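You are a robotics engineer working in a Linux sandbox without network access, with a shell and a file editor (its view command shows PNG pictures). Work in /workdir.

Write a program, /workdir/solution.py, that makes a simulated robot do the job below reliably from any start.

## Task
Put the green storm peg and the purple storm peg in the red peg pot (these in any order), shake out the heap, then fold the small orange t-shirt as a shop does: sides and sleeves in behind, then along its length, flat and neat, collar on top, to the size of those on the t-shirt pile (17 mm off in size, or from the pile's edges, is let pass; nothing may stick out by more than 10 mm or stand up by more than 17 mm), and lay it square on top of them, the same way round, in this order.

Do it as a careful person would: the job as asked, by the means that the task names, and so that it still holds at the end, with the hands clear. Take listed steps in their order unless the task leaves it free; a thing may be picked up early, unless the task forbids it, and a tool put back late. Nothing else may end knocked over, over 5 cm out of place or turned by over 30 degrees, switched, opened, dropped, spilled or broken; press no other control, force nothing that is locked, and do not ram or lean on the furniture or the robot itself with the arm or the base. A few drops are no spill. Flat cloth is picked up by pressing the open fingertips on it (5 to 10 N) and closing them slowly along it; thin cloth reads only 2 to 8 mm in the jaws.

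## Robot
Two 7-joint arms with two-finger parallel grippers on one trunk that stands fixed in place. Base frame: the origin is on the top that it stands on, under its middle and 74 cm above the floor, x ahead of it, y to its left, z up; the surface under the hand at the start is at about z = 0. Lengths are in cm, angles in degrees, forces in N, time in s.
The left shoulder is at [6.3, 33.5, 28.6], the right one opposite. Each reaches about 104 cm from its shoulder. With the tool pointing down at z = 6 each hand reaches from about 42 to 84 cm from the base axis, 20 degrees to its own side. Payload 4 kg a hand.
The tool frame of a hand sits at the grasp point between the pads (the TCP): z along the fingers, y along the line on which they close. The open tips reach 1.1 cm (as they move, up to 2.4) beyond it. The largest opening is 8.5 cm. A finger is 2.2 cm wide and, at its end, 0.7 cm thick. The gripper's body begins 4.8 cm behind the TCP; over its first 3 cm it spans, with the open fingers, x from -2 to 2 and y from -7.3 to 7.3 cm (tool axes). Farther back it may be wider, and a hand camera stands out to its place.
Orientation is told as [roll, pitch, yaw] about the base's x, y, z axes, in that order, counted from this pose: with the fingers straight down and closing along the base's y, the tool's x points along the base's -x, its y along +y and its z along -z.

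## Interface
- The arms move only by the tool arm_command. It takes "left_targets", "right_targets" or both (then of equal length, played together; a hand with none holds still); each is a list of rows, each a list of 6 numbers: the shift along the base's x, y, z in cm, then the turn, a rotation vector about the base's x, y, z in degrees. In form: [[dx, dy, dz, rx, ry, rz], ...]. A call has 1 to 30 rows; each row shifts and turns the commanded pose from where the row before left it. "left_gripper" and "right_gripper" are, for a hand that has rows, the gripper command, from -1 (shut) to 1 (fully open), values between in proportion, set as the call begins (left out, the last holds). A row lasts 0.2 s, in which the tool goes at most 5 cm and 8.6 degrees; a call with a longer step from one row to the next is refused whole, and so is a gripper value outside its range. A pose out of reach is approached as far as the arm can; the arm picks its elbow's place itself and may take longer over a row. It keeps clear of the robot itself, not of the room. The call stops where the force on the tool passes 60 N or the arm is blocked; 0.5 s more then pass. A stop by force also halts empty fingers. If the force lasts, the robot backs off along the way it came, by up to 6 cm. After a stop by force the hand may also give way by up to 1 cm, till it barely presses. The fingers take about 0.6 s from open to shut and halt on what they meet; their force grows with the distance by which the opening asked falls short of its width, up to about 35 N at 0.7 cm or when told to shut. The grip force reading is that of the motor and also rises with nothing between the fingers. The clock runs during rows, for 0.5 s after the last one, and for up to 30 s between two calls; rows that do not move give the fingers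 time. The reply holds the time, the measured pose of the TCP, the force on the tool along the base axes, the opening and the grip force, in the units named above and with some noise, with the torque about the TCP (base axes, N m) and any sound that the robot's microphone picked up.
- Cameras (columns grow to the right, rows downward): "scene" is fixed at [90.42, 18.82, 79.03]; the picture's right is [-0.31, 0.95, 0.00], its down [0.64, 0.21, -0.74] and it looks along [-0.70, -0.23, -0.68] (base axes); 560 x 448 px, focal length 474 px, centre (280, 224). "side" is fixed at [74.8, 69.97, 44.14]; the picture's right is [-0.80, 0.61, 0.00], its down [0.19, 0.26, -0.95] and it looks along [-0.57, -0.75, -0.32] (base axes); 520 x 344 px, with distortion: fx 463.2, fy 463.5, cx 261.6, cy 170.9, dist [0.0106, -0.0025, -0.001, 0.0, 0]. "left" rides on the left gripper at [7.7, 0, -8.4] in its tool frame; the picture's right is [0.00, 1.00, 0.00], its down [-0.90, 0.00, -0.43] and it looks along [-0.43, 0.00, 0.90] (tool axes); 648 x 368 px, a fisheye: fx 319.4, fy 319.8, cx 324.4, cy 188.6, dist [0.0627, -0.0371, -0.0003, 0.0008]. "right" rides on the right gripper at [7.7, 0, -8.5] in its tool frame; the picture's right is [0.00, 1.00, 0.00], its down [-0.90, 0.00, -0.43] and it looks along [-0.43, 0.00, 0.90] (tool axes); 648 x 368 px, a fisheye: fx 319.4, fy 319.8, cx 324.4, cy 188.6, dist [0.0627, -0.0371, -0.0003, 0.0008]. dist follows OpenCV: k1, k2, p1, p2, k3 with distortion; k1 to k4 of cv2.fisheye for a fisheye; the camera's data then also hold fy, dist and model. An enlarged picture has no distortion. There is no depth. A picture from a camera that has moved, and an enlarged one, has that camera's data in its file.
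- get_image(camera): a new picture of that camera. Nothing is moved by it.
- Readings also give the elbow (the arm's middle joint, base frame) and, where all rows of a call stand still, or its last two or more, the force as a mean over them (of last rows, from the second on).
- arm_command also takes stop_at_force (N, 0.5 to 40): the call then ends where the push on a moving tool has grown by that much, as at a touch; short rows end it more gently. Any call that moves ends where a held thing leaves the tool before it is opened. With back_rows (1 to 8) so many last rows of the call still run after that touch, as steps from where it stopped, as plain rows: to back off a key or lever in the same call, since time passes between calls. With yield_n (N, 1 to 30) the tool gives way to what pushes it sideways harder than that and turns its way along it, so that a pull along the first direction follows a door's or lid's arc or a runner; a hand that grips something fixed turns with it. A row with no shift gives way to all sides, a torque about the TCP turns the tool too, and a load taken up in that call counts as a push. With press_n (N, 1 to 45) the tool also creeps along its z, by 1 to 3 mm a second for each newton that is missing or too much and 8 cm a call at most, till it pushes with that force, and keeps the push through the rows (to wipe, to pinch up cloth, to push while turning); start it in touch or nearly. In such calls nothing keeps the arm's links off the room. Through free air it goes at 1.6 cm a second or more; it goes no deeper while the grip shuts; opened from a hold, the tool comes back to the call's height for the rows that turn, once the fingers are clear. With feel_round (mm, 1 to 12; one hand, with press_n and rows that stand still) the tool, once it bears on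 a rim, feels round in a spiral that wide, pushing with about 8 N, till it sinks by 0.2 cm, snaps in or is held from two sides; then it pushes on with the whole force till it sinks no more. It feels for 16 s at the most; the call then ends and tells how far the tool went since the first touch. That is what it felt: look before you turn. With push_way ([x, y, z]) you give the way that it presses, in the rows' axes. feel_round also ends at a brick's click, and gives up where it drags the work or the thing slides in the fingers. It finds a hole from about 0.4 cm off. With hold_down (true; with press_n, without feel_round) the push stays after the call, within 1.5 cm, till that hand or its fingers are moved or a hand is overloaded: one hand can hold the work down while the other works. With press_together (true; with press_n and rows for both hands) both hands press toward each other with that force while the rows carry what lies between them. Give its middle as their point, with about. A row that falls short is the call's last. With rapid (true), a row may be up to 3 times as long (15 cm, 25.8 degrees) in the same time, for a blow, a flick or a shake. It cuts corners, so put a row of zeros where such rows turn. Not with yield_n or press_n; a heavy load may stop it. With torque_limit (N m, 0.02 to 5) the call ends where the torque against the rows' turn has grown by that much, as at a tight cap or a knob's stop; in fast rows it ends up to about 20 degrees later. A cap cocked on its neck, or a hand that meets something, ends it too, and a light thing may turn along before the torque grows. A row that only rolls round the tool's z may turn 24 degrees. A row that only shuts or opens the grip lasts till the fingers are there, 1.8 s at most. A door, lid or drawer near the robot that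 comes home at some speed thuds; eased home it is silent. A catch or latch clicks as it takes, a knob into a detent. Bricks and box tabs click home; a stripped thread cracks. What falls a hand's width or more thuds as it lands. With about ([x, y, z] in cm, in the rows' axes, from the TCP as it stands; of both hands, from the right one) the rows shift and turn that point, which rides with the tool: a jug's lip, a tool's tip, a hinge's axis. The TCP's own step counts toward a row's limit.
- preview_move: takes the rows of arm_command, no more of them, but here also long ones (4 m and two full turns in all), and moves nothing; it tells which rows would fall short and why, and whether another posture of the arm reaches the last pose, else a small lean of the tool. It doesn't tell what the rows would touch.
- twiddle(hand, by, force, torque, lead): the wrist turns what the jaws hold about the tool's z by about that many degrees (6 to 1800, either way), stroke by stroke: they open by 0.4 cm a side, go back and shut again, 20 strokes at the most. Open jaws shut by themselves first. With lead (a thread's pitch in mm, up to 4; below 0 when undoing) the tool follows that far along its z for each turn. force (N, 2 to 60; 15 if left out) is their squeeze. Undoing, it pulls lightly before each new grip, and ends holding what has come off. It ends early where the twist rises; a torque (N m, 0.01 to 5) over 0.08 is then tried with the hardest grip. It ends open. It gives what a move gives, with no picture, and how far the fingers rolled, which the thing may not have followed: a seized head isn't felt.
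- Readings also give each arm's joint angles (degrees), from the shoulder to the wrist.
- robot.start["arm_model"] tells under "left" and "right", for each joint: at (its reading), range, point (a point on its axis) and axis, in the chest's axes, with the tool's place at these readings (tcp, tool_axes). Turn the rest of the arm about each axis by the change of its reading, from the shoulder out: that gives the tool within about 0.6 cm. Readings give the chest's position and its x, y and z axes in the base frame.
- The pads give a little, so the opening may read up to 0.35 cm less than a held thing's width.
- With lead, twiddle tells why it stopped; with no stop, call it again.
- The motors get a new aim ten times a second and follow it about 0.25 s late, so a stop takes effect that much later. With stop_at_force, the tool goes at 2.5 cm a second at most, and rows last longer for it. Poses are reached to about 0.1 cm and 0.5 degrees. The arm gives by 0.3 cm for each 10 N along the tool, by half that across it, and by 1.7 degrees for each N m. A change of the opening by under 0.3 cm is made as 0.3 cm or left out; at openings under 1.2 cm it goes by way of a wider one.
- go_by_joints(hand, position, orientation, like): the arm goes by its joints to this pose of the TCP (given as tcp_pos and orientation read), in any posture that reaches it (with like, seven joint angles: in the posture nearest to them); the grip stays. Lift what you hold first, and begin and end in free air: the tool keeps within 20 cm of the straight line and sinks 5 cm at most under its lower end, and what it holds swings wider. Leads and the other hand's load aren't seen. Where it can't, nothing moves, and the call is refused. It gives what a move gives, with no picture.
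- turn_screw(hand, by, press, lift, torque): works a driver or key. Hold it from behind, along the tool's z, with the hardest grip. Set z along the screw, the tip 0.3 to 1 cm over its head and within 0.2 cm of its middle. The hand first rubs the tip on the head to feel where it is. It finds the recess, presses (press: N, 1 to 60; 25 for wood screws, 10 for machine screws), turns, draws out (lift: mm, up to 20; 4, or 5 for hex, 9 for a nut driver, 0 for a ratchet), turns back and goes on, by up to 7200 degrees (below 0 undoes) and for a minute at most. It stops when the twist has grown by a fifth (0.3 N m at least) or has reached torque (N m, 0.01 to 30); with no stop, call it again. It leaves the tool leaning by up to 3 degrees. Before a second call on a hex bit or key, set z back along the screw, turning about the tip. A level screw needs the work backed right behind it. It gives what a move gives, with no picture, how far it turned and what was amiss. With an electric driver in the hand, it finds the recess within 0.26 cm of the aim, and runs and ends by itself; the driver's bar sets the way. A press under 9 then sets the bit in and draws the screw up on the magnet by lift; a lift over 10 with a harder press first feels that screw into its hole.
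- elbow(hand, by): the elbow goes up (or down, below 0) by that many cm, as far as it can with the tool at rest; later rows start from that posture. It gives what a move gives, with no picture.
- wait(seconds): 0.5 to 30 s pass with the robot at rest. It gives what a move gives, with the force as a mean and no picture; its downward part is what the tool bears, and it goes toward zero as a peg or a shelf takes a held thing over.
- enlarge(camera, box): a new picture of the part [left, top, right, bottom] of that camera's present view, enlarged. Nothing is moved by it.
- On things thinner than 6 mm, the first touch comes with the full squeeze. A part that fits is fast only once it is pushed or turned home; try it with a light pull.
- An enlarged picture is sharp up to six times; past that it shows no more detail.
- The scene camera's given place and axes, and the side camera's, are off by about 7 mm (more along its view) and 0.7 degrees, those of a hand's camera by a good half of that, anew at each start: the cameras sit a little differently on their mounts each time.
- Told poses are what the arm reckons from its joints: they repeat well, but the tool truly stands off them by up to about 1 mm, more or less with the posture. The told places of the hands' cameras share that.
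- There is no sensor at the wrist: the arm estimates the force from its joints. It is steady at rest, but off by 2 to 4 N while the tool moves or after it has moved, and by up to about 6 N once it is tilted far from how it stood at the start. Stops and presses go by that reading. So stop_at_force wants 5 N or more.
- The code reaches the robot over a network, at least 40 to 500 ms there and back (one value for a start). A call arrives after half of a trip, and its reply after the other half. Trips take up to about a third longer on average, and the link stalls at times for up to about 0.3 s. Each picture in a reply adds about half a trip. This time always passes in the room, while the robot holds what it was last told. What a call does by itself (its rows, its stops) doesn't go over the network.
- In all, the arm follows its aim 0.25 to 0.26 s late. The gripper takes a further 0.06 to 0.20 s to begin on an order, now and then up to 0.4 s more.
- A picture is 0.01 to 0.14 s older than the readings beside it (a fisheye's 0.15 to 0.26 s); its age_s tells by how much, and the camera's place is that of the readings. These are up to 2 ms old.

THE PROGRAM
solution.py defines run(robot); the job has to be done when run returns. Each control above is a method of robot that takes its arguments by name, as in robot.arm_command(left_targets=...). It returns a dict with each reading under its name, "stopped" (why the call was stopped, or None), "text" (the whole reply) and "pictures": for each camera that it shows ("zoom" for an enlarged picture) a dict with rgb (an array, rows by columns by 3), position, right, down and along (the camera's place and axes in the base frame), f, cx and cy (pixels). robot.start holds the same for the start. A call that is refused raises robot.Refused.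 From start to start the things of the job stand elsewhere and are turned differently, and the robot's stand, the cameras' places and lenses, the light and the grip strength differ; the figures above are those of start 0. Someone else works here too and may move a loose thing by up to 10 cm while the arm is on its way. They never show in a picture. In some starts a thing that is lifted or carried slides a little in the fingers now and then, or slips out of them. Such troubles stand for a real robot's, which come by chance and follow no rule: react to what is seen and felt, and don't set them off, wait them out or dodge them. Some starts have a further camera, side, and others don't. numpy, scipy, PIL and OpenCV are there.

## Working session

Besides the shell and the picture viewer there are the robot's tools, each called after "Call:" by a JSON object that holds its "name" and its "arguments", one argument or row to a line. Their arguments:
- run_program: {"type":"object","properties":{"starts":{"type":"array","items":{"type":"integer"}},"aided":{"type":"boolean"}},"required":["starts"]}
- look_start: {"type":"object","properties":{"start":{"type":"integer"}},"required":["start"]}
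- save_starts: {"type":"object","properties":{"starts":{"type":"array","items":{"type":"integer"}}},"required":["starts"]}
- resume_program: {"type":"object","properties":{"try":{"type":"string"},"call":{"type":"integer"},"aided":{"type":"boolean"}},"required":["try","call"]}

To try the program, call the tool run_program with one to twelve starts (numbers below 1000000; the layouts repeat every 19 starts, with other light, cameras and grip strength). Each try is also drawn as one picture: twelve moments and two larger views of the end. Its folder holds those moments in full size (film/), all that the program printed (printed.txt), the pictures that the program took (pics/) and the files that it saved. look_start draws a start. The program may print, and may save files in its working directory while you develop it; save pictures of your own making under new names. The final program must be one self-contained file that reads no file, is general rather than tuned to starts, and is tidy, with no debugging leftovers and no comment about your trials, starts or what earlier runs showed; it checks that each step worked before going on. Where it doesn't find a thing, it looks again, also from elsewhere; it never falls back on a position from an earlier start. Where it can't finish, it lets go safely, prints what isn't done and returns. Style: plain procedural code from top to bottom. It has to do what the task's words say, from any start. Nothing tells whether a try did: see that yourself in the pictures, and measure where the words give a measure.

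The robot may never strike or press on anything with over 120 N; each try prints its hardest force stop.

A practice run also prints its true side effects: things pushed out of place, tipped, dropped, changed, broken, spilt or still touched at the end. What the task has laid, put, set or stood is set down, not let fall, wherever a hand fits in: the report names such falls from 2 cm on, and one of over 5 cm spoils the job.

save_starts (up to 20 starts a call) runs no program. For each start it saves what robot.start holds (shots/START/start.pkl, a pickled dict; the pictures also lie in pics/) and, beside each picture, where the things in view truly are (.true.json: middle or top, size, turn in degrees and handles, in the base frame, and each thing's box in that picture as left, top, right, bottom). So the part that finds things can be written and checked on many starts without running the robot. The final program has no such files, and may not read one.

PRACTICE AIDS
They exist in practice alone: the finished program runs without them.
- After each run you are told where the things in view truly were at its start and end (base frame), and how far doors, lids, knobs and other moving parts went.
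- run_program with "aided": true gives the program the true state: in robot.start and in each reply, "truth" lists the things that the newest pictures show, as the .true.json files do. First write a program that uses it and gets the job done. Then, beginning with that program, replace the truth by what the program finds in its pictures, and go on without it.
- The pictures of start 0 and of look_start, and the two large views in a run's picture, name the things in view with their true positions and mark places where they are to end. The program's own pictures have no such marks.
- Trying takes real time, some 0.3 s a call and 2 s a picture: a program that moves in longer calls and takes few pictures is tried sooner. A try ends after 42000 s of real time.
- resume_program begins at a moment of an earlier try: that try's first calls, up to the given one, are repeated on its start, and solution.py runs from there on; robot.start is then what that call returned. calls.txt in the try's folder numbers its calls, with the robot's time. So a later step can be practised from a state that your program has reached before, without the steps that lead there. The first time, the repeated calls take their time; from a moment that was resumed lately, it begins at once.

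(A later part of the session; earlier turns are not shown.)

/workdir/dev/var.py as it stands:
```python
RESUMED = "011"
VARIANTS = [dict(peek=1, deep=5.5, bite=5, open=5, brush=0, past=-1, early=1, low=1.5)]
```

View /workdir/v/a.png

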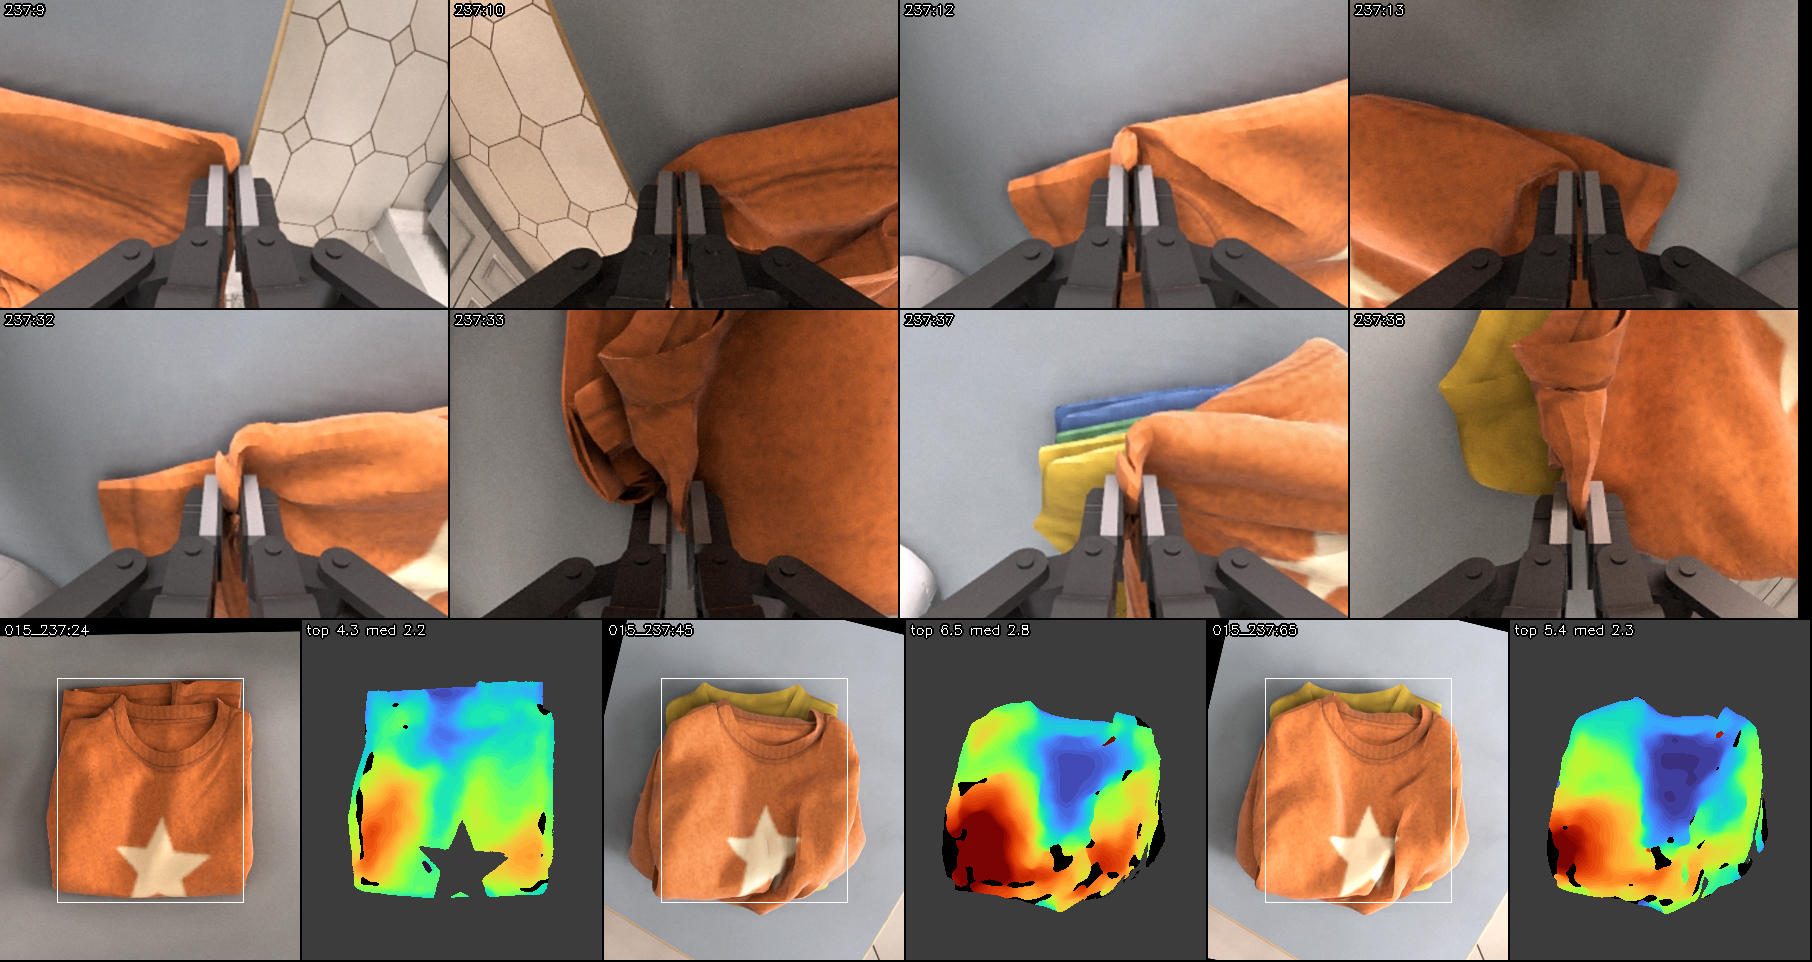

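```bash
cd /workdir/dev && ls -la && cat mk.sh && wc -l p1_arms.py p2_see.py p3_pegs.py p4_cloth.py r_all.py var.py dbg.py rel.py && cat p1_arms.py
```

```text
total 332
drwxr-xr-x 3 agent agent  4096 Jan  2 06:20 .
drwxr-xr-x 9 agent agent  4096 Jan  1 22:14 ..
-rw-r--r-- 1 agent agent 24628 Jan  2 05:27 _b.py
-rw-r--r-- 1 agent agent  5860 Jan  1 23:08 base.py
-rw-r--r-- 1 agent agent  5860 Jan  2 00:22 base0.py
-rw-r--r-- 1 agent agent  3059 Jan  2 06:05 dbg.py
-rw-r--r-- 1 agent agent  1426 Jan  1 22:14 e1.py
-rw-r--r-- 1 agent agent  2864 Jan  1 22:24 e2.py
-rw-r--r-- 1 agent agent  6448 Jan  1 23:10 e3.py
-rw-r--r-- 1 agent agent   256 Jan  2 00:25 f1.py
-rw-r--r-- 1 agent agent  1895 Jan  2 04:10 f2.py
-rw-r--r-- 1 agent agent   964 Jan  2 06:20 f3.py
-rw-r--r-- 1 agent agent  2163 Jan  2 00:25 fake.py
-rw-r--r-- 1 agent agent  1094 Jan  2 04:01 fin.py
-rw-r--r-- 1 agent agent  2059 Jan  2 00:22 kin.py
-rw-r--r-- 1 agent agent   498 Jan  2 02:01 lg.py
-rw-r--r-- 1 agent agent 74001 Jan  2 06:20 log.txt
-rwxr-xr-x 1 agent agent    99 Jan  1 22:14 mk.sh
-rw-r--r-- 1 agent agent   942 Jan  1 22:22 mont.py
drwxr-xr-x 3 agent agent  4096 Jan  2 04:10 old
-rw-r--r-- 1 agent agent  6433 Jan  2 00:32 p1_arms.py
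-rw-r--r-- 1 agent agent 10140 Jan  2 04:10 p2_see.py
-rw-r--r-- 1 agent agent  8055 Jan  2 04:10 p3_pegs.py
-rw-r--r-- 1 agent agent 19927 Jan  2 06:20 p4_cloth.py
-rw-r--r-- 1 agent agent  2344 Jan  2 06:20 r_all.py
-rw-r--r-- 1 agent agent   570 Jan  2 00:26 r_pegs.py
-rw-r--r-- 1 agent agent  1459 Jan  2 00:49 r_probe.py
-rw-r--r-- 1 agent agent  2694 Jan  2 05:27 rel.py
-rw-r--r-- 1 agent agent  1229 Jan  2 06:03 res.py
-rw-r--r-- 1 agent agent   573 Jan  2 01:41 sm.py
-rw-r--r-- 1 agent agent   220 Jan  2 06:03 st.py
-rw-r--r-- 1 agent agent   317 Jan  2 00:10 t1.py
-rw-r--r-- 1 agent agent   273 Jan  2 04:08 t10.py
-rw-r--r-- 1 agent agent   638 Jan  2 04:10 t11.py
-rw-r--r-- 1 agent agent  2915 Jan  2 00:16 t2.py
-rw-r--r-- 1 agent agent   290 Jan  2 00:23 t3.py
-rw-r--r-- 1 agent agent   925 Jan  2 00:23 t4.py
-rw-r--r-- 1 agent agent  1066 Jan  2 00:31 t5.py
-rw-r--r-- 1 agent agent   744 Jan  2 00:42 t6.py
-rw-r--r-- 1 agent agent   516 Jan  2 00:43 t7.py
-rw-r--r-- 1 agent agent  1139 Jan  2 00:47 t8.py
-rw-r--r-- 1 agent agent   839 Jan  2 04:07 t9.py
-rw-r--r-- 1 agent agent  1087 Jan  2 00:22 top0.py
-rw-r--r-- 1 agent agent   232 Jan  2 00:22 util.py
-rw-r--r-- 1 agent agent   104 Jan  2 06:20 var.py
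-rw-r--r-- 1 agent agent   826 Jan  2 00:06 views.py
-rw-r--r-- 1 agent agent  1445 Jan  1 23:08 vis.py
-rw-r--r-- 1 agent agent  1577 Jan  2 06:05 vw.py
#!/bin/bash
cd /workdir/dev; cat "$@" > ../solution.py; python3 -m py_compile ../solution.py; date
  170 p1_arms.py
  240 p2_see.py
  174 p3_pegs.py
  392 p4_cloth.py
   47 r_all.py
    2 var.py
   49 dbg.py
   43 rel.py
 1117 total
"""Pegs into their pot; then a heaped t-shirt is shaken out, folded and laid on the pile.

Lengths are in cm, angles in degrees. Points and directions on the table are complex numbers x + iy.
"""
from contextlib import suppress
from functools import partial
from itertools import combinations

import cv2
import numpy as np
from scipy import ndimage, optimize
from scipy.spatial import cKDTree
from scipy.spatial.transform import Rotation

HANDS = ("left", "right")
SIDE = {"left": 1, "right": -1}
OTHER = {"left": "right", "right": "left"}
SHOULDER = {"left": 6 + 33j, "right": 6 - 33j}
SHOULDER_Z, UPPER_ARM, FOREARM, HAND = 28.6, 42.1, 31.4, 33.3
TIP = 2.3  # the fingertips' reach beyond the TCP
DOWN = np.diag([-1.0, 1.0, -1.0])
OPEN = 8.5

readings = {}
mounts = {hand: np.zeros(6) for hand in HANDS}
table = {}


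class Setback(Exception):
    """A step did not work."""


# ---------------------------------------------------------------- arms

def unit(v):
    return v / (abs(v) + 1e-9)


def turn(degrees):
    return np.exp(1j * np.radians(degrees))


def wrap(angle):
    return (angle + 180) % 360 - 180


def pose(point, z, yaw, lean=0j):
    """Where the fingertips are, the hand's yaw, and the way and angle that the fingers lean."""
    return np.array([point.real, point.imag, z, yaw, lean.real, lean.imag])


def spot(p):
    return p[0] + 1j * p[1]


def raised(p, by):
    return p + [0, 0, by, 0, 0, 0]


def tool_axes(p):
    lean = Rotation.from_rotvec([p[5], -p[4], 0], degrees=True)
    return (lean * Rotation.from_euler("z", p[3], degrees=True)).as_matrix() @ DOWN


def tcp(p):
    return p[:3] - TIP * tool_axes(p)[:, 2]


def easy_yaw(hand, point):
    """The yaw at which the last joint is in the middle of its range."""
    return 180 + np.angle(point - SHOULDER[hand], deg=True)


def pose_of(hand):
    axes = Rotation.from_euler("xyz", readings[hand + "_orientation"], degrees=True).as_matrix() @ DOWN
    along = axes[:, 2]
    lean = unit(spot(along)) * np.degrees(np.arctan2(abs(spot(along)), -along[2]))
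    level = Rotation.from_rotvec([-lean.imag, lean.real, 0], degrees=True).as_matrix() @ axes @ DOWN
    tip = readings[hand + "_tcp_pos"] + TIP * along
    about = easy_yaw(hand, spot(tip - HAND * along)) - SIDE[hand] * readings[hand + "_joint angles"][6]
    return pose(spot(tip), tip[2], about + wrap(np.angle(spot(level[:, 0]), deg=True) - about), lean)


def leaned(hand, p, way=None, most=60):
    """The pose, leaned along a way as little as the arm needs to get there; None if that does not help."""
    way = unit(spot(p) - SHOULDER[hand]) if way is None else way
    leans = spot(p[4:]) + way * np.array(sorted(range(-most, most + 1), key=abs))
    out, down = leans / (abs(leans) + 1e-9) * np.sin(np.radians(abs(leans))), np.cos(np.radians(abs(leans)))
    level, height = spot(p) - HAND * out - SHOULDER[hand], p[2] + HAND * down - SHOULDER_Z
    far = np.hypot(abs(level), height)
    bend = np.arccos(np.clip((FOREARM ** 2 + far ** 2 - UPPER_ARM ** 2) / (2 * FOREARM * far), -1, 1))
    rise = np.arctan2(height, abs(level)) - bend
    wrist = np.cos(rise) * (out / unit(level)).real - np.sin(rise) * down
    good = (far > 26) & (far < 71) & (abs(level) > 14) & (wrist > np.cos(np.radians(111)))
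    return pose(spot(p), p[2], p[3], leans[good.argmax()]) if good.any() else None


def within_reach(hand, p):
    better = leaned(hand, p)
    return p if better is None else better


def note(reply):
    readings.update({k: v for k, v in reply.items() if k != "pictures"})
    return reply


def jaws(width):
    return float(np.clip(2 * width / OPEN - 1, -1, 1))


def row_between(a, b):
    rotation = Rotation.from_matrix(tool_axes(b) @ tool_axes(a).T).as_rotvec(degrees=True)
    return [float(v) for v in np.r_[tcp(b) - tcp(a), rotation]]


def move(robot, ways, widths=None, step=4.4, twist=8.2, **options):
    """Take each hand through its poses, all hands in step. True if no stop cut that short."""
    last = {h: pose_of(h) for h in ways}
    wished = dict(last)
    rows = {h: [] for h in ways}
    legs = len(next(iter(ways.values())))
    for leg, pace in enumerate(np.broadcast_to(step, legs)):
        lines = {h: np.array([last[h]] + [within_reach(h, p) for p in np.linspace(wished[h], ways[h][leg], 9)[1:]]) for h in ways}
        shifts = np.diff(list(lines.values()), axis=1)
        effort = np.maximum(np.linalg.norm(shifts[..., :3], axis=2) / pace, np.linalg.norm(shifts[..., 3:], axis=2) / twist)
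        clock = np.r_[0, np.cumsum(effort.max(0) + 1e-6)]
        ticks = np.linspace(0, clock[-1], int(np.ceil(clock[-1])) + 1)
        for h, line in lines.items():
            line = np.array([np.interp(ticks, clock, column) for column in line.T]).T
            rows[h] += [row_between(a, b) for a, b in zip(line, line[1:])]
            last[h], wished[h] = line[-1], ways[h][leg]
    for first in range(0, len(rows[h]), 30):
        call = {h + "_targets": r[first:first + 30] for h, r in rows.items()}
        call.update({h + "_gripper": jaws(w) for h, w in (widths or {}).items()})
        if note(robot.arm_command(**call, **options))["stopped"]:
            return False
    return True


def arrived(goals, within=1.0):
    return all(np.linalg.norm(pose_of(h)[:3] - p[:3]) < within for h, p in goals.items())


def grip(robot, hands, width, rows=1, **options):
    call = {h + "_targets": [[0.0] * 6] * rows for h in hands}
    call.update({h + "_gripper": jaws(width) for h in hands})
    note(robot.arm_command(**call, **options))


def swing_to(robot, hand, p):
    """Go by joints, into the arm's ordinary posture."""
    angles = Rotation.from_matrix(tool_axes(p) @ DOWN).as_euler("xyz", degrees=True)
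    with suppress(robot.Refused):
        note(robot.go_by_joints(hand=hand, position=tcp(p).tolist(), orientation=angles.tolist(), like=[0, 10, 0, 85, 0, 70, 0]))


def yaws_for(hand, points, closings, others=()):
    """Yaws that close the jaws along these directions at these points, easy on the wrist and with room for the camera."""
    points = np.array(points)
    yaws = np.degrees(np.unwrap(np.angle(closings))) - 90
    obstacles = np.array([0j, *SHOULDER.values(), *others])

    def cost(choice):
        room = abs((points - 8 * turn(choice))[:, None] - obstacles).min()
        return abs(choice - easy_yaw(hand, points)).max() + 25 * max(0, 13 - room)

    return min((yaws + 180 * k for k in range(-1, 5)), key=cost)
```

```bash
cd /workdir/dev && cat p2_see.py
```

```text
# ---------------------------------------------------------------- cameras

PX = 5  # pixels per cm in views from above
CORNER = -4 - 62j
GRID = CORNER + (np.arange(78 * PX)[:, None] + 1j * np.arange(140 * PX)) / PX

# Hue range, least saturation.
ORANGE, YELLOW, RED = (6, 17, 105), (19, 34, 100), (168, 185, 100)
PEGS = {"green": (45, 82, 65), "purple": (122, 160, 55)}


def remounted(cam, fix):
    axes = np.array([cam["right"], cam["down"], cam["along"]])
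    right, down, along = Rotation.from_rotvec(fix[3:], degrees=True).as_matrix() @ axes
    return dict(cam, position=cam["position"] + fix[:3] @ axes, right=right, down=down, along=along)


def picture(robot, hand):
    return remounted(robot.get_image(camera=hand)["pictures"][hand], mounts[hand])


def lens(cam, angle):
    if "dist" not in cam:
        return np.tan(angle) / (angle + 1e-9)
    return 1 + sum(k * angle ** (2 * n + 2) for n, k in enumerate(cam["dist"]))


def project(cam, points, z):
    d = np.stack([points.real, points.imag, np.full(points.shape, z)], -1) - cam["position"]
    off = d @ cam["right"] + 1j * (d @ cam["down"])
    angle = np.arctan2(abs(off), d @ cam["along"])
    off = unit(off) * np.where(angle < 1.3, angle * lens(cam, angle), 99)
    return np.float32(cam["cx"] + cam["f"] * off.real), np.float32(cam["cy"] + cam.get("fy", cam["f"]) * off.imag)


def rays(cam, pixels):
    off = (pixels[:, 0] - cam["cx"]) / cam["f"] + 1j * (pixels[:, 1] - cam["cy"]) / cam["fy"]
    angle = abs(off)
    for _ in range(6):
        angle = abs(off) / lens(cam, angle)
    off = unit(off) * np.sin(angle)
    return np.c_[off.real, off.imag, np.cos(angle)] @ np.array([cam["right"], cam["down"], cam["along"]])


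def from_above(cam, z):
    """The picture redrawn as a map of the level z."""
    return cv2.remap(cam["rgb"], *project(cam, GRID, z), cv2.INTER_LINEAR)


def ray_gap(a, b, in_a, in_b):
    """By what angle the rays of matched pixels in two pictures miss each other."""
    line = b["position"] - a["position"]
    ray_b = rays(b, in_b)
    across_a, across_b = np.cross(line, rays(a, in_a)), np.cross(line, ray_b)
    return np.degrees((across_a * ray_b).sum(1) / np.sqrt((across_a ** 2 + across_b ** 2).sum(1)))


def calibrate(views):
    """Find how the hand cameras sit on their mounts, from features that several views share."""
    sift = cv2.SIFT_create(contrastThreshold=0.015)
    features = []
    for _, cam in views:
        grey = cv2.cvtColor(cam["rgb"], cv2.COLOR_RGB2GRAY)
        points, looks = sift.detectAndCompute(grey[:len(grey) * 2 // 3 - 10], None)  # above the fingers
        features.append((np.array([p.pt for p in points]), looks))
    pairs = []
    for i, j in combinations(range(len(views)), 2):
        if min(len(features[i][0]), len(features[j][0])) < 10:
            continue
        best = cv2.BFMatcher().knnMatch(features[i][1], features[j][1], k=2)
        best = [a for a, b in best if a.distance < 0.8 * b.distance]
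        in_i, in_j = features[i][0][[m.queryIdx for m in best]], features[j][0][[m.trainIdx for m in best]]
        near = abs(ray_gap(views[i][1], views[j][1], in_i, in_j)) < 1.5
        pairs.append((i, j, in_i[near], in_j[near]))

    def gaps(fixes):
        cams = [remounted(cam, fixes[:6] if hand == "left" else fixes[6:]) for hand, cam in views]
        return np.concatenate([ray_gap(cams[i], cams[j], a, b) for i, j, a, b in pairs] + [0.1 * fixes] * 6)

    fixes = np.zeros(12)
    for scale in (0.5, 0.1):
        fixes = optimize.least_squares(gaps, fixes, loss="cauchy", f_scale=scale).x
    mounts.update(left=fixes[:6], right=fixes[6:])


# ---------------------------------------------------------------- shapes

def disc(radius):
    return cv2.getStructuringElement(cv2.MORPH_ELLIPSE, (2 * int(radius * PX) + 1,) * 2)


def grown(mask, radius):
    return cv2.dilate(np.uint8(mask), disc(radius)) > 0


def closed(mask, radius):
    return cv2.morphologyEx(np.uint8(mask), cv2.MORPH_CLOSE, disc(radius)) > 0


def coloured(view, colour):
    low, high, saturation = colour
    h, s, v = cv2.split(cv2.cvtColor(view, cv2.COLOR_RGB2HSV).astype(np.int16))
    return ((h - low) % 180 <= high - low) & (s > saturation) & (v > 20)


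def blob(mask, thinnest):
    """The largest patch that is somewhere at least so thick, without its holes."""
    count, labels, stats, _ = cv2.connectedComponentsWithStats(cv2.morphologyEx(np.uint8(mask), cv2.MORPH_OPEN, disc(thinnest / 2)))
    core = labels == 1 + stats[1:, cv2.CC_STAT_AREA].argmax() if count > 1 else labels > 0
    return ndimage.binary_fill_holes(mask & grown(core, thinnest * 0.6))


def area(mask):
    return mask.sum() / PX ** 2


def evenly(corners, gap=0.5):
    """Points at even gaps along a closed line."""
    line = np.r_[corners, corners[0]]
    gone = np.r_[0, np.cumsum(abs(np.diff(line)))]
    return np.interp(np.linspace(0, gone[-1], round(gone[-1] / gap), endpoint=False), gone, line)


def course(line):
    return unit(np.roll(line, -1) - np.roll(line, 1))


def outline(mask):
    """The mask's border, anticlockwise."""
    border = max(cv2.findContours(np.uint8(mask), cv2.RETR_EXTERNAL, cv2.CHAIN_APPROX_NONE)[0], key=len)[:, 0]
    line = ndimage.gaussian_filter1d(GRID[border[:, 1], border[:, 0]], 1.5, mode="wrap")
    line = line if (line.conj() * np.roll(line, -1)).imag.sum() > 0 else line[::-1]
    return evenly(line - 0.5j / PX * course(line))


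def flat(points):
    return np.c_[points.real, points.imag]


def box(points):
    """Middle, long direction, length and width of the least rectangle round the points."""
    (x, y), (a, b), angle = cv2.minAreaRect(np.float32(flat(points)))
    return x + 1j * y, turn(angle + 90 * (a < b)), max(a, b), min(a, b)


def align(shape, points, weights):
    """The origin and heading that lay the shape's points best on their partners."""
    a, b = np.average(shape, weights=weights), np.average(points, weights=weights)
    heading = unit((weights * (points - b) * (shape - a).conj()).sum())
    return b - heading * a, heading


def fit(shape, border, origin, heading):
    """Lay a shape's outline on a border, heeding the parts that match; gives origin, heading and each point's miss."""
    tree = cKDTree(flat(border))
    for scale in np.geomspace(3, 0.5, 40):
        miss, nearest = tree.query(flat(origin + heading * shape))
        origin, heading = align(shape, border[nearest], 1 / (1 + (miss / scale) ** 2) ** 2)
    return origin, heading, miss


# ---------------------------------------------------------------- things

POT_RIM, POT_RADIUS, PILE_TOP = 6.4, 5.1, 6.3


def find_table_edge(cam):
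    profile = np.median(from_above(cam, 0)[:, abs(GRID[0].imag - 8) < 22], axis=1)
    change = np.linalg.norm(profile[4:] - profile[:-4], axis=1)
    x = GRID[2:-2, 0].real
    return x[((change > 14) & (x > 48)).argmax()] + 0.3


def find_tray_side(cam, pot):
    """How far to the left the pot and what it stands on reach."""
    view = from_above(cam, 0.8)
    tint = cv2.GaussianBlur(cv2.cvtColor(view, cv2.COLOR_RGB2LAB), (5, 5), 0)[..., 1:].astype(float)
    near = (abs(GRID - pot) < 30) & (GRID.real > 13) & (GRID.real < table["edge"] - 1) & ~grown(coloured(view, ORANGE), 1)
    bare = np.median(tint[near & (GRID.imag > pot.imag)], axis=0)
    labels, _ = ndimage.label(cv2.morphologyEx(np.uint8(near & (np.linalg.norm(tint - bare, axis=-1) > 7)), cv2.MORPH_OPEN, disc(0.6)))
    tray = np.isin(labels, labels[abs(GRID - pot) < POT_RADIUS]) & (labels > 0)
    return np.max(GRID[tray].imag, initial=pot.imag + POT_RADIUS)


def find_pot(cam, region):
    """The middle of the pot, from the far half of its rim; on the near side the wall shows too."""
    points = GRID[blob(ndimage.binary_fill_holes(closed(coloured(from_above(cam, POT_RIM), RED) & region, 1.5)), 1.5)]
    if len(points) < 55 * PX ** 2:
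        return None
    ways = unit(points.mean() - spot(cam["position"])) * turn(np.linspace(-100, 100, 25))
    extents = (points[:, None] / ways).real.max(0) - POT_RADIUS
    best = optimize.least_squares(lambda middle: flat(ways) @ middle - extents, flat(points).mean(0), loss="cauchy", f_scale=0.15)
    return spot(best.x) if np.median(abs(best.fun)) < 0.3 else None


def find_peg(name, cam, region):
    """Middle, long direction and length of what shows of a peg."""
    mask = blob(closed(coloured(from_above(cam, 1.5), PEGS[name]) & region, 0.9), 0.8)
    return box(GRID[mask])[:3] if 2 < area(mask) < 28 else None


def find_pile(cam, region):
    """Middle of the pile's top shirt, the direction of its collar, its length and width."""
    mask = blob(coloured(from_above(cam, PILE_TOP - 0.8), YELLOW) & region, 3)
    if area(mask) < 300:
        return None
    middle, heading, length, width = box(outline(mask))
    own = (GRID[mask] - middle) / heading
    collar = np.sign((own.real < 2 - length / 2).sum() - (own.real > length / 2 - 2).sum())  # the neck leaves its end emptier
    return middle, heading * (collar or 1), length + 0.6, width + 0.6  # with the rounded rim


def find_cloth(cam, z=0.3):
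    mask = blob(coloured(from_above(cam, z), ORANGE), 1.6)
    if area(mask) < 60:
        raise Setback("the shirt is not in view")
    return mask


def shows_print(cam, mask):
    return area(blob(mask & ~coloured(from_above(cam, 0.3), ORANGE), 1.5)) > 12


# The shirt's left half, from the middle of the neck to the middle of the hem; the collar points along +1.
HALF = np.array([-1.3, -1.1 + 3j, 5.3j, -0.9 + 6.4j, -4.5 + 13.8j, -11.2 + 24.6j, -19.1 + 19.4j, -17.9 + 16j, -43 + 15.2j, -43])
SLEEVE_TOP, SLEEVE_LOW, ARMPIT, HEM_CORNER = HALF[5:9]
LENGTH = 43
SHIRT = evenly(np.r_[HALF, HALF[-2:0:-1].conj()])


def find_neck(border):
    """The border's point in the middle of the neck, the collar's direction, and by what angle the border's course differs there."""
    steps = np.arange(-26, 27)
    apart = course(border)[(np.arange(len(border))[:, None] + steps) % len(border)] / course(SHIRT)[steps]
    headings = unit(apart.mean(1))
    misfits = np.angle(apart / headings[:, None], deg=True).std(1)
    k = misfits.argmin()
    return k, headings[k], misfits[k]
```

```bash
cd /workdir/dev && sed -n 1,420p p4_cloth.py
```

```text
# ---------------------------------------------------------------- handling cloth

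def holds_cloth(hand):
    return 0.05 < readings[hand + "_grip_width"] < 2.3


def find_room(robot):
    """Note how far the table is bare between the tray and the pile."""
    take_stock(robot, ("pile", "pot"))
    pile, heading, length, width = table["pile"]
    table["left"] = pile.imag - (abs(heading.imag) * length + abs(heading.real) * width) / 2
    table["right"] = find_tray_side(picture(robot, "right"), table["pot"])
    table["mid"] = (table["left"] + table["right"]) / 2


def bare(points, margin):
    return ((points.imag > table["right"] + margin - 2) & (points.imag < table["left"] - margin)
            & (points.real > 11) & (points.real < table["edge"] - 0.5) & (abs(points - table["pot"]) > POT_RADIUS + margin + 1.5))


def look(robot, y):
    glance(robot, {"right": pose(table["edge"] - 26 + 1j * y, 48, 180, 14), "left": pose(46 + 1j * (y + 38), 42, 180)})
    return picture(robot, "right")


def come_down(robot, places, width, force=7):
    """Bring the fingertips to press on these places."""
    places = {h: within_reach(h, p) for h, p in places.items()}
    places = {h: raised(p, 0.7 + 1.2 * np.sin(np.radians(abs(spot(p[4:]))))) for h, p in places.items()}
    glance(robot, {h: raised(p, 13) for h, p in places.items()}, width)
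    move(robot, {h: [raised(p, 4), p] for h, p in places.items()}, step=[4.5, 2])
    if not arrived(places, 2):
        raise Setback("a place on the shirt is out of reach")
    grip(robot, places, width, 4, press_n=force)


def pinch(robot, places, width, force=7):
    for wider in (0, 1.5):
        come_down(robot, places, width + wider, force)
        grip(robot, places, 0, 2, press_n=force)
        places = {h: p for h, p in places.items() if not holds_cloth(h)}
        if not places:
            return
        print("missed", *places)
    raise Setback("a pinch missed the cloth")


def carry(robot, ways, holding=None, **options):
    if not move(robot, ways, **options) or not all(holds_cloth(h) for h in holding or ways):
        raise Setback("the cloth was lost or held up on the way")


def carry_both(robot, stations, **options):
    carry(robot, {h: [station[h] for station in stations] for h in stations[0]}, **options)


def release(robot, hands, width=3.5, wipe=0j, away=0j):
    here = {h: pose_of(h) for h in hands}
    move(robot, {h: [p, p, p, p + pose(wipe, 0, 0), p + pose(wipe + away, 5, 0), p + pose(wipe + away, 12, 0)] for h, p in here.items()},
         {h: width for h in hands}, step=[1, 1, 1, 1.5, 2.5, 4.4])


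def clear(hand):
    return raised(pose_of(hand), max(0, 20 - pose_of(hand)[2]))


def aside(hand):
    return pose(46 + 1j * (table["mid"] + 42 * SIDE[hand]), 36, 180)


def put_back(robot):
    """Bring cloth that is still held to the middle of the table, and let go of it."""
    holding = [h for h in HANDS if holds_cloth(h)]
    if holding and max(pose_of(h)[2] for h in holding) > 4:
        ends = {h: pose(table["edge"] - 22 + 1j * (table["mid"] + 9 * SIDE[h]), 5, pose_of(h)[3]) for h in holding}
        for h in set(HANDS) - set(holding):
            move(robot, {h: [clear(h), aside(h)]}, {h: OPEN})
        move(robot, {h: [clear(h), raised(p, 45), p] for h, p in ends.items()})
    low = [h for h in HANDS if pose_of(h)[2] < 12]
    if low:
        release(robot, low)


def drag(robot, pulls):
    """Slide the cloth over the table under pressed fingertips; each hand has a start and an end."""
    yaws = {h: np.clip(180, *(easy_yaw(h, a) + np.array([-60, 60]))) for h, (a, _) in pulls.items()}
    come_down(robot, {h: pose(a, 0, yaws[h]) for h, (a, _) in pulls.items()}, 2)
    move(robot, {h: [pose_of(h) + pose(b - a, 0, 0)] for h, (a, b) in pulls.items()}, step=2, press_n=7)
    move(robot, {h: [raised(pose_of(h), 12)] for h in pulls})


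# ---------------------------------------------------------------- shaking out

def inward(mask, point):
    return unit(GRID[mask & (abs(GRID - point) < 5)].mean() - point)


def take_tip(robot, hand, mask, score):
    """Pinch the cloth where its border scores best; gives the place, and the yaw that turns the cloth toward the other hand."""
    border = outline(mask)
    tip = border[(score(border) - 100 * ~bare(border, 3)).argmax()]
    way = inward(mask, tip)
    yaw = yaws_for(hand, [tip], [way])[0]
    pinch(robot, {hand: pose(tip + 1.2 * way, 0, yaw)}, 4)
    yaw += np.angle(-1j * SIDE[hand] / way, deg=True)
    return tip, np.clip(yaw, 45 - 25 * SIDE[hand], 315 - 25 * SIDE[hand])


def shake_out(robot, hand, mask, score, rounds):
    """Hang the shirt from one tip after another, each the farthest from the last, till it is held by a sleeve and a hem corner."""
    x, mid, yaws = table["edge"] - 17, table["mid"], {}

    def over(hand, out, z, lean, x=x):
        return pose(x + 1j * (mid + SIDE[hand] * out), z, yaws[hand], -1j * SIDE[hand] * lean)

    glance(robot, {OTHER[hand]: aside(OTHER[hand])})
    _, yaws[hand] = take_tip(robot, hand, mask, score)
    for _ in range(rounds):
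        other, side = OTHER[hand], SIDE[hand]
        if other in yaws:
            carry(robot, {hand: [over(hand, 12, 34, 25)], other: [over(other, 15, 24, 25)]}, [hand])
        top = over(hand, -18, 58, 40)
        carry(robot, {hand: [raised(pose_of(hand), 0.5), raised(pose_of(hand), 1), over(hand, 0, 50, 30), top],
                      other: [pose_of(other), pose_of(other), aside(other), aside(other)]}, [hand], widths={other: OPEN})
        carry(robot, {hand: [raised(top, -12), top, raised(top, -12), top, top, top]}, step=14, rapid=True)
        held = over(hand, 32, 22, 35)
        carry(robot, {hand: [raised(top, -7), held], other: [aside(other), pose(x + 2 + 1j * (mid - 12 * side), 38, 180, 6)]}, [hand], step=4)
        tip, yaws[other] = take_tip(robot, other, find_cloth(picture(robot, other)), lambda p: abs(p - spot(held)) * ((held[1] - p.imag) * side > 0))
        hand = other

    def stretched(beyond, z, span, lean):
        return {h: over(h, span / 2 + 1.5 * SIDE[h], z, lean, table["edge"] + beyond) for h in HANDS}

    carry_both(robot, [stretched(-9, 35, min(abs(tip - spot(held)), 37), 25)])
    move(robot, {h: [p] for h, p in stretched(-9, 35, 55, 25).items()}, step=0.5, stop_at_force=6)
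    span = (pose_of("left") - pose_of("right"))[1] - 1
    narrow = min(span, table["left"] - table["right"] - 8)
    print("span", span, abs(tip - spot(held)))
    snap(robot, x + 8 + 1j * mid, 80, 22)
    carry_both(robot, [stretched(3, 35, span, 20), stretched(3, 14, span, 20), stretched(-12, 7, narrow, 5), stretched(-33.5, 2, narrow, -8)], step=3.5)
    release(robot, HANDS)


def lay_out(robot, mask, before):
    """Lift the shirt by its top edge and lay it down with the collar over the table's edge; gives the hands that took a sleeve."""
    border = outline(mask)
    neck, heading, misfit = find_neck(border)
    print("neck", border[neck], np.angle(heading, deg=True), misfit)
    if misfit > 17 or heading.real < 0.2:
        raise Setback("the shirt's neck does not show")
    places, yaws, bites = {}, {}, {}
    for h in HANDS:
        steps = (neck + SIDE[h] * np.arange(66)) % len(border)
        edge, inwards = border[steps], 1j * course(border)[steps]
        slope = np.angle(-inwards / heading, deg=True) * SIDE[h]
        tip = 36 + np.append(slope[36:] > 85, True).argmax()
        whole = tip > 52 and abs(slope[30:50] - 32).max() < 25  # a sleeve that is folded or twisted has to hang free
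        k = 44 if whole or (tip > 48 and h not in before) else 30
        if V["shoulders"] and len(before) == 2 and not table.get("again"):
            k = 32
        free = np.flatnonzero(bare(edge + 1.5 * inwards, 3)[:k + 1])
        if not free.size or free[-1] < 20:
            raise Setback("the shirt lies too near to other things")
        k = free[-1]
        way = unit(inwards[k - 3:k + 3].sum())
        pair = yaws_for(h, [edge[k], 40 + 1j * (table["mid"] + 20 * SIDE[h])], [way, -turn(25 * SIDE[h])], [table["pile"][0]])
        places[h], yaws[h], bites[h] = pose(edge[k] + 1.3 * way, 0, pair[0]), pair[1], SHIRT[k]
        print(h, "tip", tip, "dev", abs(slope[30:50] - 32).max(), "k", k, edge[k], np.angle(way, deg=True), pair)
    table["again"] = True
    pinch(robot, places, 4)
    y, end = lane(), table["edge"] + 0.5

    def hung(x, z, lean, lying=0):
        ahead = {h: b.real + 8.2 for h, b in bites.items()}
        return {h: pose(x + lying * ahead[h] + 1j * (y + SIDE[h] * (b.imag - 1.5)), z + (1 - lying) * ahead[h], yaws[h], -1j * SIDE[h] * lean)
                for h, b in bites.items()}

    carry(robot, {h: [raised(pose_of(h), 10), hung(34, 44, 20)[h]] for h in HANDS})
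    carry_both(robot, [hung(24, 42, 20), hung(34, 46, 20), hung(24, 42, 20), hung(24, 42, 20)], step=11, rapid=True)
    carry_both(robot, [hung(end - 35, 40, 15), hung(end - 35, 37, 15), hung(end - 3, 4.5, 0, 1), hung(end, 1.5, 0, 1)], step=3.5)
    release(robot, HANDS)
    return [h for h in HANDS if bites[h].imag > 17]


def lane():
    """Where the open shirt has room, as near as may be straight ahead of the robot."""
    spare = max(0, (table["left"] - table["right"]) / 2 - 26)
    return np.clip(0, table["mid"] - spare, table["mid"] + spare)


def home():
    """Where the middle of the shirt's top edge is to lie."""
    return max(table["edge"] - 0.5, 11.5 + LENGTH) + 1j * lane()


def corner_of(border, way):
    return border[(border / way).real.argmax()]


def sided(point, side):
    return point.real + 1j * side * point.imag


def pull_straight(robot, mask):
    border = outline(mask)
    pulls = {}
    for h in HANDS:
        inside = 3 - 3j * SIDE[h]
        pulls[h] = corner_of(border, -1 + 0.6j * SIDE[h]) + inside, home() + sided(HEM_CORNER, SIDE[h]) + inside + 0.6j * SIDE[h]
    drag(robot, pulls)


def spread(robot):
    """Get the shirt to lie flat on its front, collar away from the robot; gives its border, origin and heading."""
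    hand, way = "right", None
    for attempt in range(V["attempts"]):
        try:
            mask = find_cloth(look(robot, table["mid"]))
            middle = GRID[mask].mean()
            score = (lambda p: abs(p - middle)) if way is None else (lambda p, way=way: (p / unit(way)).real)
            first, hand = hand, OTHER[hand]
            way = (0.5 + 1j * SIDE[hand], 1 + 0.2j * SIDE[hand], -1 + 0.6j * SIDE[hand])[attempt % 3]
            shake_out(robot, first, mask, score, 3)
            mask = find_cloth(look(robot, table["mid"]))
            sleeves = HANDS
            table["again"] = False
            for _ in range(4):
                sleeves = lay_out(robot, mask, sleeves)
                pull_straight(robot, find_cloth(look(robot, lane())))
                cam = look(robot, lane())
                mask = find_cloth(cam)
                if shows_print(cam, mask):
                    way = -1 - 0.6j * SIDE[hand]
                    raise Setback("the shirt lies on its back")
                border = outline(mask)
                origin, heading, miss = fit(SHIRT, border, border.mean() - SHIRT.mean(), 1)
                print("fit", origin, np.angle(heading, deg=True), "area", area(mask), "miss", np.percentile(miss, [50, 80, 95, 100]))
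                if area(mask) > 1400 and np.percentile(miss, 95) < 1.8:
                    return border, origin, heading
        except Setback as trouble:
            print("SETBACK", trouble)
            put_back(robot)
    raise Setback("the shirt would not lie flat")


# ---------------------------------------------------------------- folding

def fold_over(robot, ends, height, rise, wipe):
    """Carry what the hands hold in an arc to these ends."""
    ways = {}
    for h, end in ends.items():
        start = pose_of(h)
        line = end - spot(start)
        ways[h] = [pose(spot(start) + line * (1 - np.cos(np.pi * t)) / 2, start[2] + height * t + (1 + rise * abs(line) / 2) * np.sin(np.pi * t),
                        start[3], spot(start[4:]) * (1 - t)) for t in np.linspace(0, 1, 7)[1:]]
    carry(robot, ways, step=3)
    release(robot, ends, 3, wipe * unit(line), 2 * unit(line))


def fold_side(robot, hand, border, origin, heading, creases):
    """Fold the hand's side of the shirt onto its back, along a line this far from the middle at the sleeve and at the hem."""
    side = SIDE[hand]
    own = sided((border - origin) / heading, side)
    bites = {hand: own[abs(own - (0.65 * SLEEVE_TOP + 0.35 * SLEEVE_LOW)).argmin()] - 0.9j, OTHER[hand]: corner_of(own, -1 + 1j) + 1.3 - 0.7j}
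    print("bites", *bites.values(), creases)
    points = {h: origin + heading * sided(b, side) for h, b in bites.items()}
    pinch(robot, {h: pose(p, 0, yaws_for(h, [p], [1j * heading], [table["pile"][0]])[0]) for h, p in points.items()}, 3)
    ends = {h: b.conjugate() + 2j * crease + slack for (h, b), crease, slack in zip(bites.items(), creases, V["slacks"])}
    fold_over(robot, {h: origin + heading * sided(end, side) for h, end in ends.items()}, 1.2, 0.6, V["wipe"])


def side_line(border, origin, heading, side):
    """How far from the middle the shirt's side runs, at the sleeve and at the hem."""
    own = (border - origin) / heading
    own = own[(own.imag * side > 4) & (own.real < -6) & (own.real > 3 - LENGTH)]
    print("side", side, np.array([(own.imag * side)[abs(own.real - x).argmin()] for x in (-6, -12, -18, -24, -30, -36, -40)]))
    return np.polyval(np.polyfit(own.real, own.imag * side, 1), [-15, 1.5 - LENGTH])


def fold_sides(robot, border, origin, heading):
    width = table["pile"][3] - V["narrow"]
    half = (border - origin) / heading
    half = half[half.imag > -4]
    fold_side(robot, "right", border, origin, heading, [width / 2] * 2)
    if origin.imag > 3:
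        starts = {"left": origin + heading * (-37 - 1j), "right": origin + heading * (-9 - 6j)}
        drag(robot, {h: (p, (p - origin) / heading + origin.real) for h, p in starts.items()})
        origin, heading = origin.real + 0j, 1
    border = outline(find_cloth(look(robot, origin.imag), 0.5))
    origin, heading, miss = fit(half, border, origin, heading)
    print("fit", origin, np.angle(heading, deg=True), "miss", np.percentile(miss, [50, 80, 95, 100]))
    fold_side(robot, "left", border, origin, heading, np.clip(width - side_line(border, origin, heading, -1), 7.5, 10.5))
    return origin.imag


def find_bundle(cam, z, about):
    """Middle, direction, length and width of the folded shirt, which points about this way."""
    middle, heading, length, width = box(outline(find_cloth(cam, z)))
    if abs((heading / about).real) < 0.7:
        heading, length, width = heading * 1j, width, length
    return middle, heading * np.sign((heading / about).real), length, width


def fold_hem(robot, y):
    cam = look(robot, y)
    middle, heading, length, _ = find_bundle(cam, 0.7, 1)
    origin, border = middle + heading * length / 2, outline(find_cloth(cam, 0.7))
    left, right = side_line(border, origin, heading, 1), side_line(border, origin, heading, -1)
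    own = (border - origin) / heading
    bites = {}
    for h, y in (("left", left[1] - 2.6), ("right", 2.6 - right[1])):
        bites[h] = own[abs(own.imag - y) < 1.1].real.min() + 1.2 + 1j * y
    print("strip", left, right, "length", length, *bites.values())
    pinch(robot, {h: pose(origin + heading * b, 0.3, 180 + np.angle(heading, deg=True) + 70 * SIDE[h]) for h, b in bites.items()}, 4)
    shift = ((left[0] - right[0]) - (left[1] - right[1])) / 2
    fold_over(robot, {h: origin + heading * (-V["hem"] + sum(bites.values()).real / 2 - b.conjugate() + 1j * shift) for h, b in bites.items()}, 2.0, 0.75, 2)


def lay_on_pile(robot, middle, heading, length, width):
    """Take the bundle up by the corners of its open end, and lay it over on to its other face."""
    pile, collar = table["pile"][:2]
    leans = {"left": 0, "right": 15j}

    def held(point, z, way):
        return {h: pose(point + 1j * SIDE[h] * (width / 2 - V["inset"]) * way, z, 270 + np.angle(way, deg=True), leans[h] * way) for h in HANDS}

    start = middle + heading * (length / 2 - V["deep"])
    pinch(robot, held(start, 1.0, heading), V["bite"], V["force"])
    peek(robot)
    hang = length - V["deep"] - V["bite"] / 2
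    carry_both(robot, [held(start - 3 * heading, 9, heading), held(start - 12 * heading, hang, heading), held(start - 12 * heading, PILE_TOP + hang + 5, heading)], step=3)
    peek(robot)
    end = pile + collar * (hang - length / 2 + V["past"])
    far = end - collar * (hang + V["early"])
    carry_both(robot, [held(far, PILE_TOP + hang + 5, -collar), held(far, PILE_TOP + hang + 0.5, -collar)], step=3)
    carry_both(robot, [held(end - 10 * collar, PILE_TOP + 12.5, -collar), held(end - 3 * collar, PILE_TOP + 5, -collar), held(end, PILE_TOP + V["low"], -collar)], step=2)
    peek(robot)
    grip(robot, HANDS, V["open"], 2)
    peek(robot)
    release(robot, HANDS, V["open"], V["brush"] * collar, 2 * collar)


def fold_collar(robot, y):
    cam = look(robot, y)
    middle, heading, length, _ = find_bundle(cam, 0.7, 1)
    origin, border = middle + heading * length / 2, outline(find_cloth(cam, 0.7))
    sides = {h: side_line(border, origin, heading, SIDE[h]) for h in HANDS}
    own = (border - origin) / heading
    hem = np.median(own[(abs(own.imag) < 6) & (own.real < -length / 2)].real)
    yaw, places, ends = 180 + np.angle(heading, deg=True), {}, {}
    for h, side in SIDE.items():
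        y = side * (sides[h][0] - V["cin"])
        bite = own[abs(own.imag - y) < 0.5].real.max() - V["cdeep"] + 1j * y
        end = hem + V["cend"] - bite.conjugate() + 0.5j * ((sides["left"][1] - sides["right"][1]) - (sides["left"][0] - sides["right"][0]))
        places[h], ends[h] = pose(origin + heading * bite, 0.3, yaw + 105 * side), pose(origin + heading * end, 2, yaw + 75 * side)
        print("collar", h, bite, end, "hem", hem, sides[h])
    pinch(robot, places, V["cbite"], 8)
    peek(robot)
    carry(robot, {h: [raised(p + t * (ends[h] - p), V["chigh"] * (1 - abs(2 * t - 1)) ** 0.8) for t in np.linspace(0, 1, 9)[1:]] for h, p in places.items()}, step=3)
    peek(robot)
    release(robot, HANDS, 3, -V["cwipe"] * heading, -2 * heading)


def lift_on_pile(robot, middle, heading, length, width):
    """Take the bundle up by its shoulders, and lay it down again from its fold on."""
    pile, collar = table["pile"][:2]
    leans = {"left": 0, "right": V["rlean"]}

    def held(point, z, way):
        return {h: pose(point - 1j * SIDE[h] * (width / 2 - V["inset"]) * way, z, 270 - V["skew"] * SIDE[h] + np.angle(-way, deg=True), -leans[h] * way) for h in HANDS}

    start = middle + heading * (length / 2 - V["deep"])
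    pinch(robot, held(start, 1.0, heading), V["bite"], V["force"])
    peek(robot)
    hang = length - V["deep"] - V["bite"] / 2
    carry_both(robot, [held(start - 3 * heading, 8, heading), held(start - 14 * heading, hang, heading), held(start - 17 * heading, PILE_TOP + hang + 5, heading)], step=3)
    end = pile + collar * (length / 2 - V["deep"] + V["past"])
    far = end - collar * (hang + V["early"])
    carry_both(robot, [held(far, PILE_TOP + hang + 5, collar), held(far, PILE_TOP + hang + 0.5, collar)], step=3)
    carry_both(robot, [held(end - 10 * collar, PILE_TOP + 11, collar), held(end - 3 * collar, PILE_TOP + 4, collar), held(end, PILE_TOP + V["low"], collar)], step=2)
    peek(robot)
    release(robot, HANDS, V["open"], V["brush"] * collar, 1 * collar)


def close_ups(robot, hand, point, heading, z, yaw):
    """Two enlarged pictures of a place, from above two opposite corners."""
    cams = []
    for shift in (heading * (4 + 4j), heading * (-4 - 4j)):
        glance(robot, {hand: pose(point + 4.5 * turn(yaw) + shift, z + 33, yaw, -14 * turn(yaw) - 1.7 * shift)})
        cams.append(remounted(robot.enlarge(camera=hand, box=[209, 3, 439, 233])["pictures"]["zoom"], mounts[hand]))
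    return cams
```

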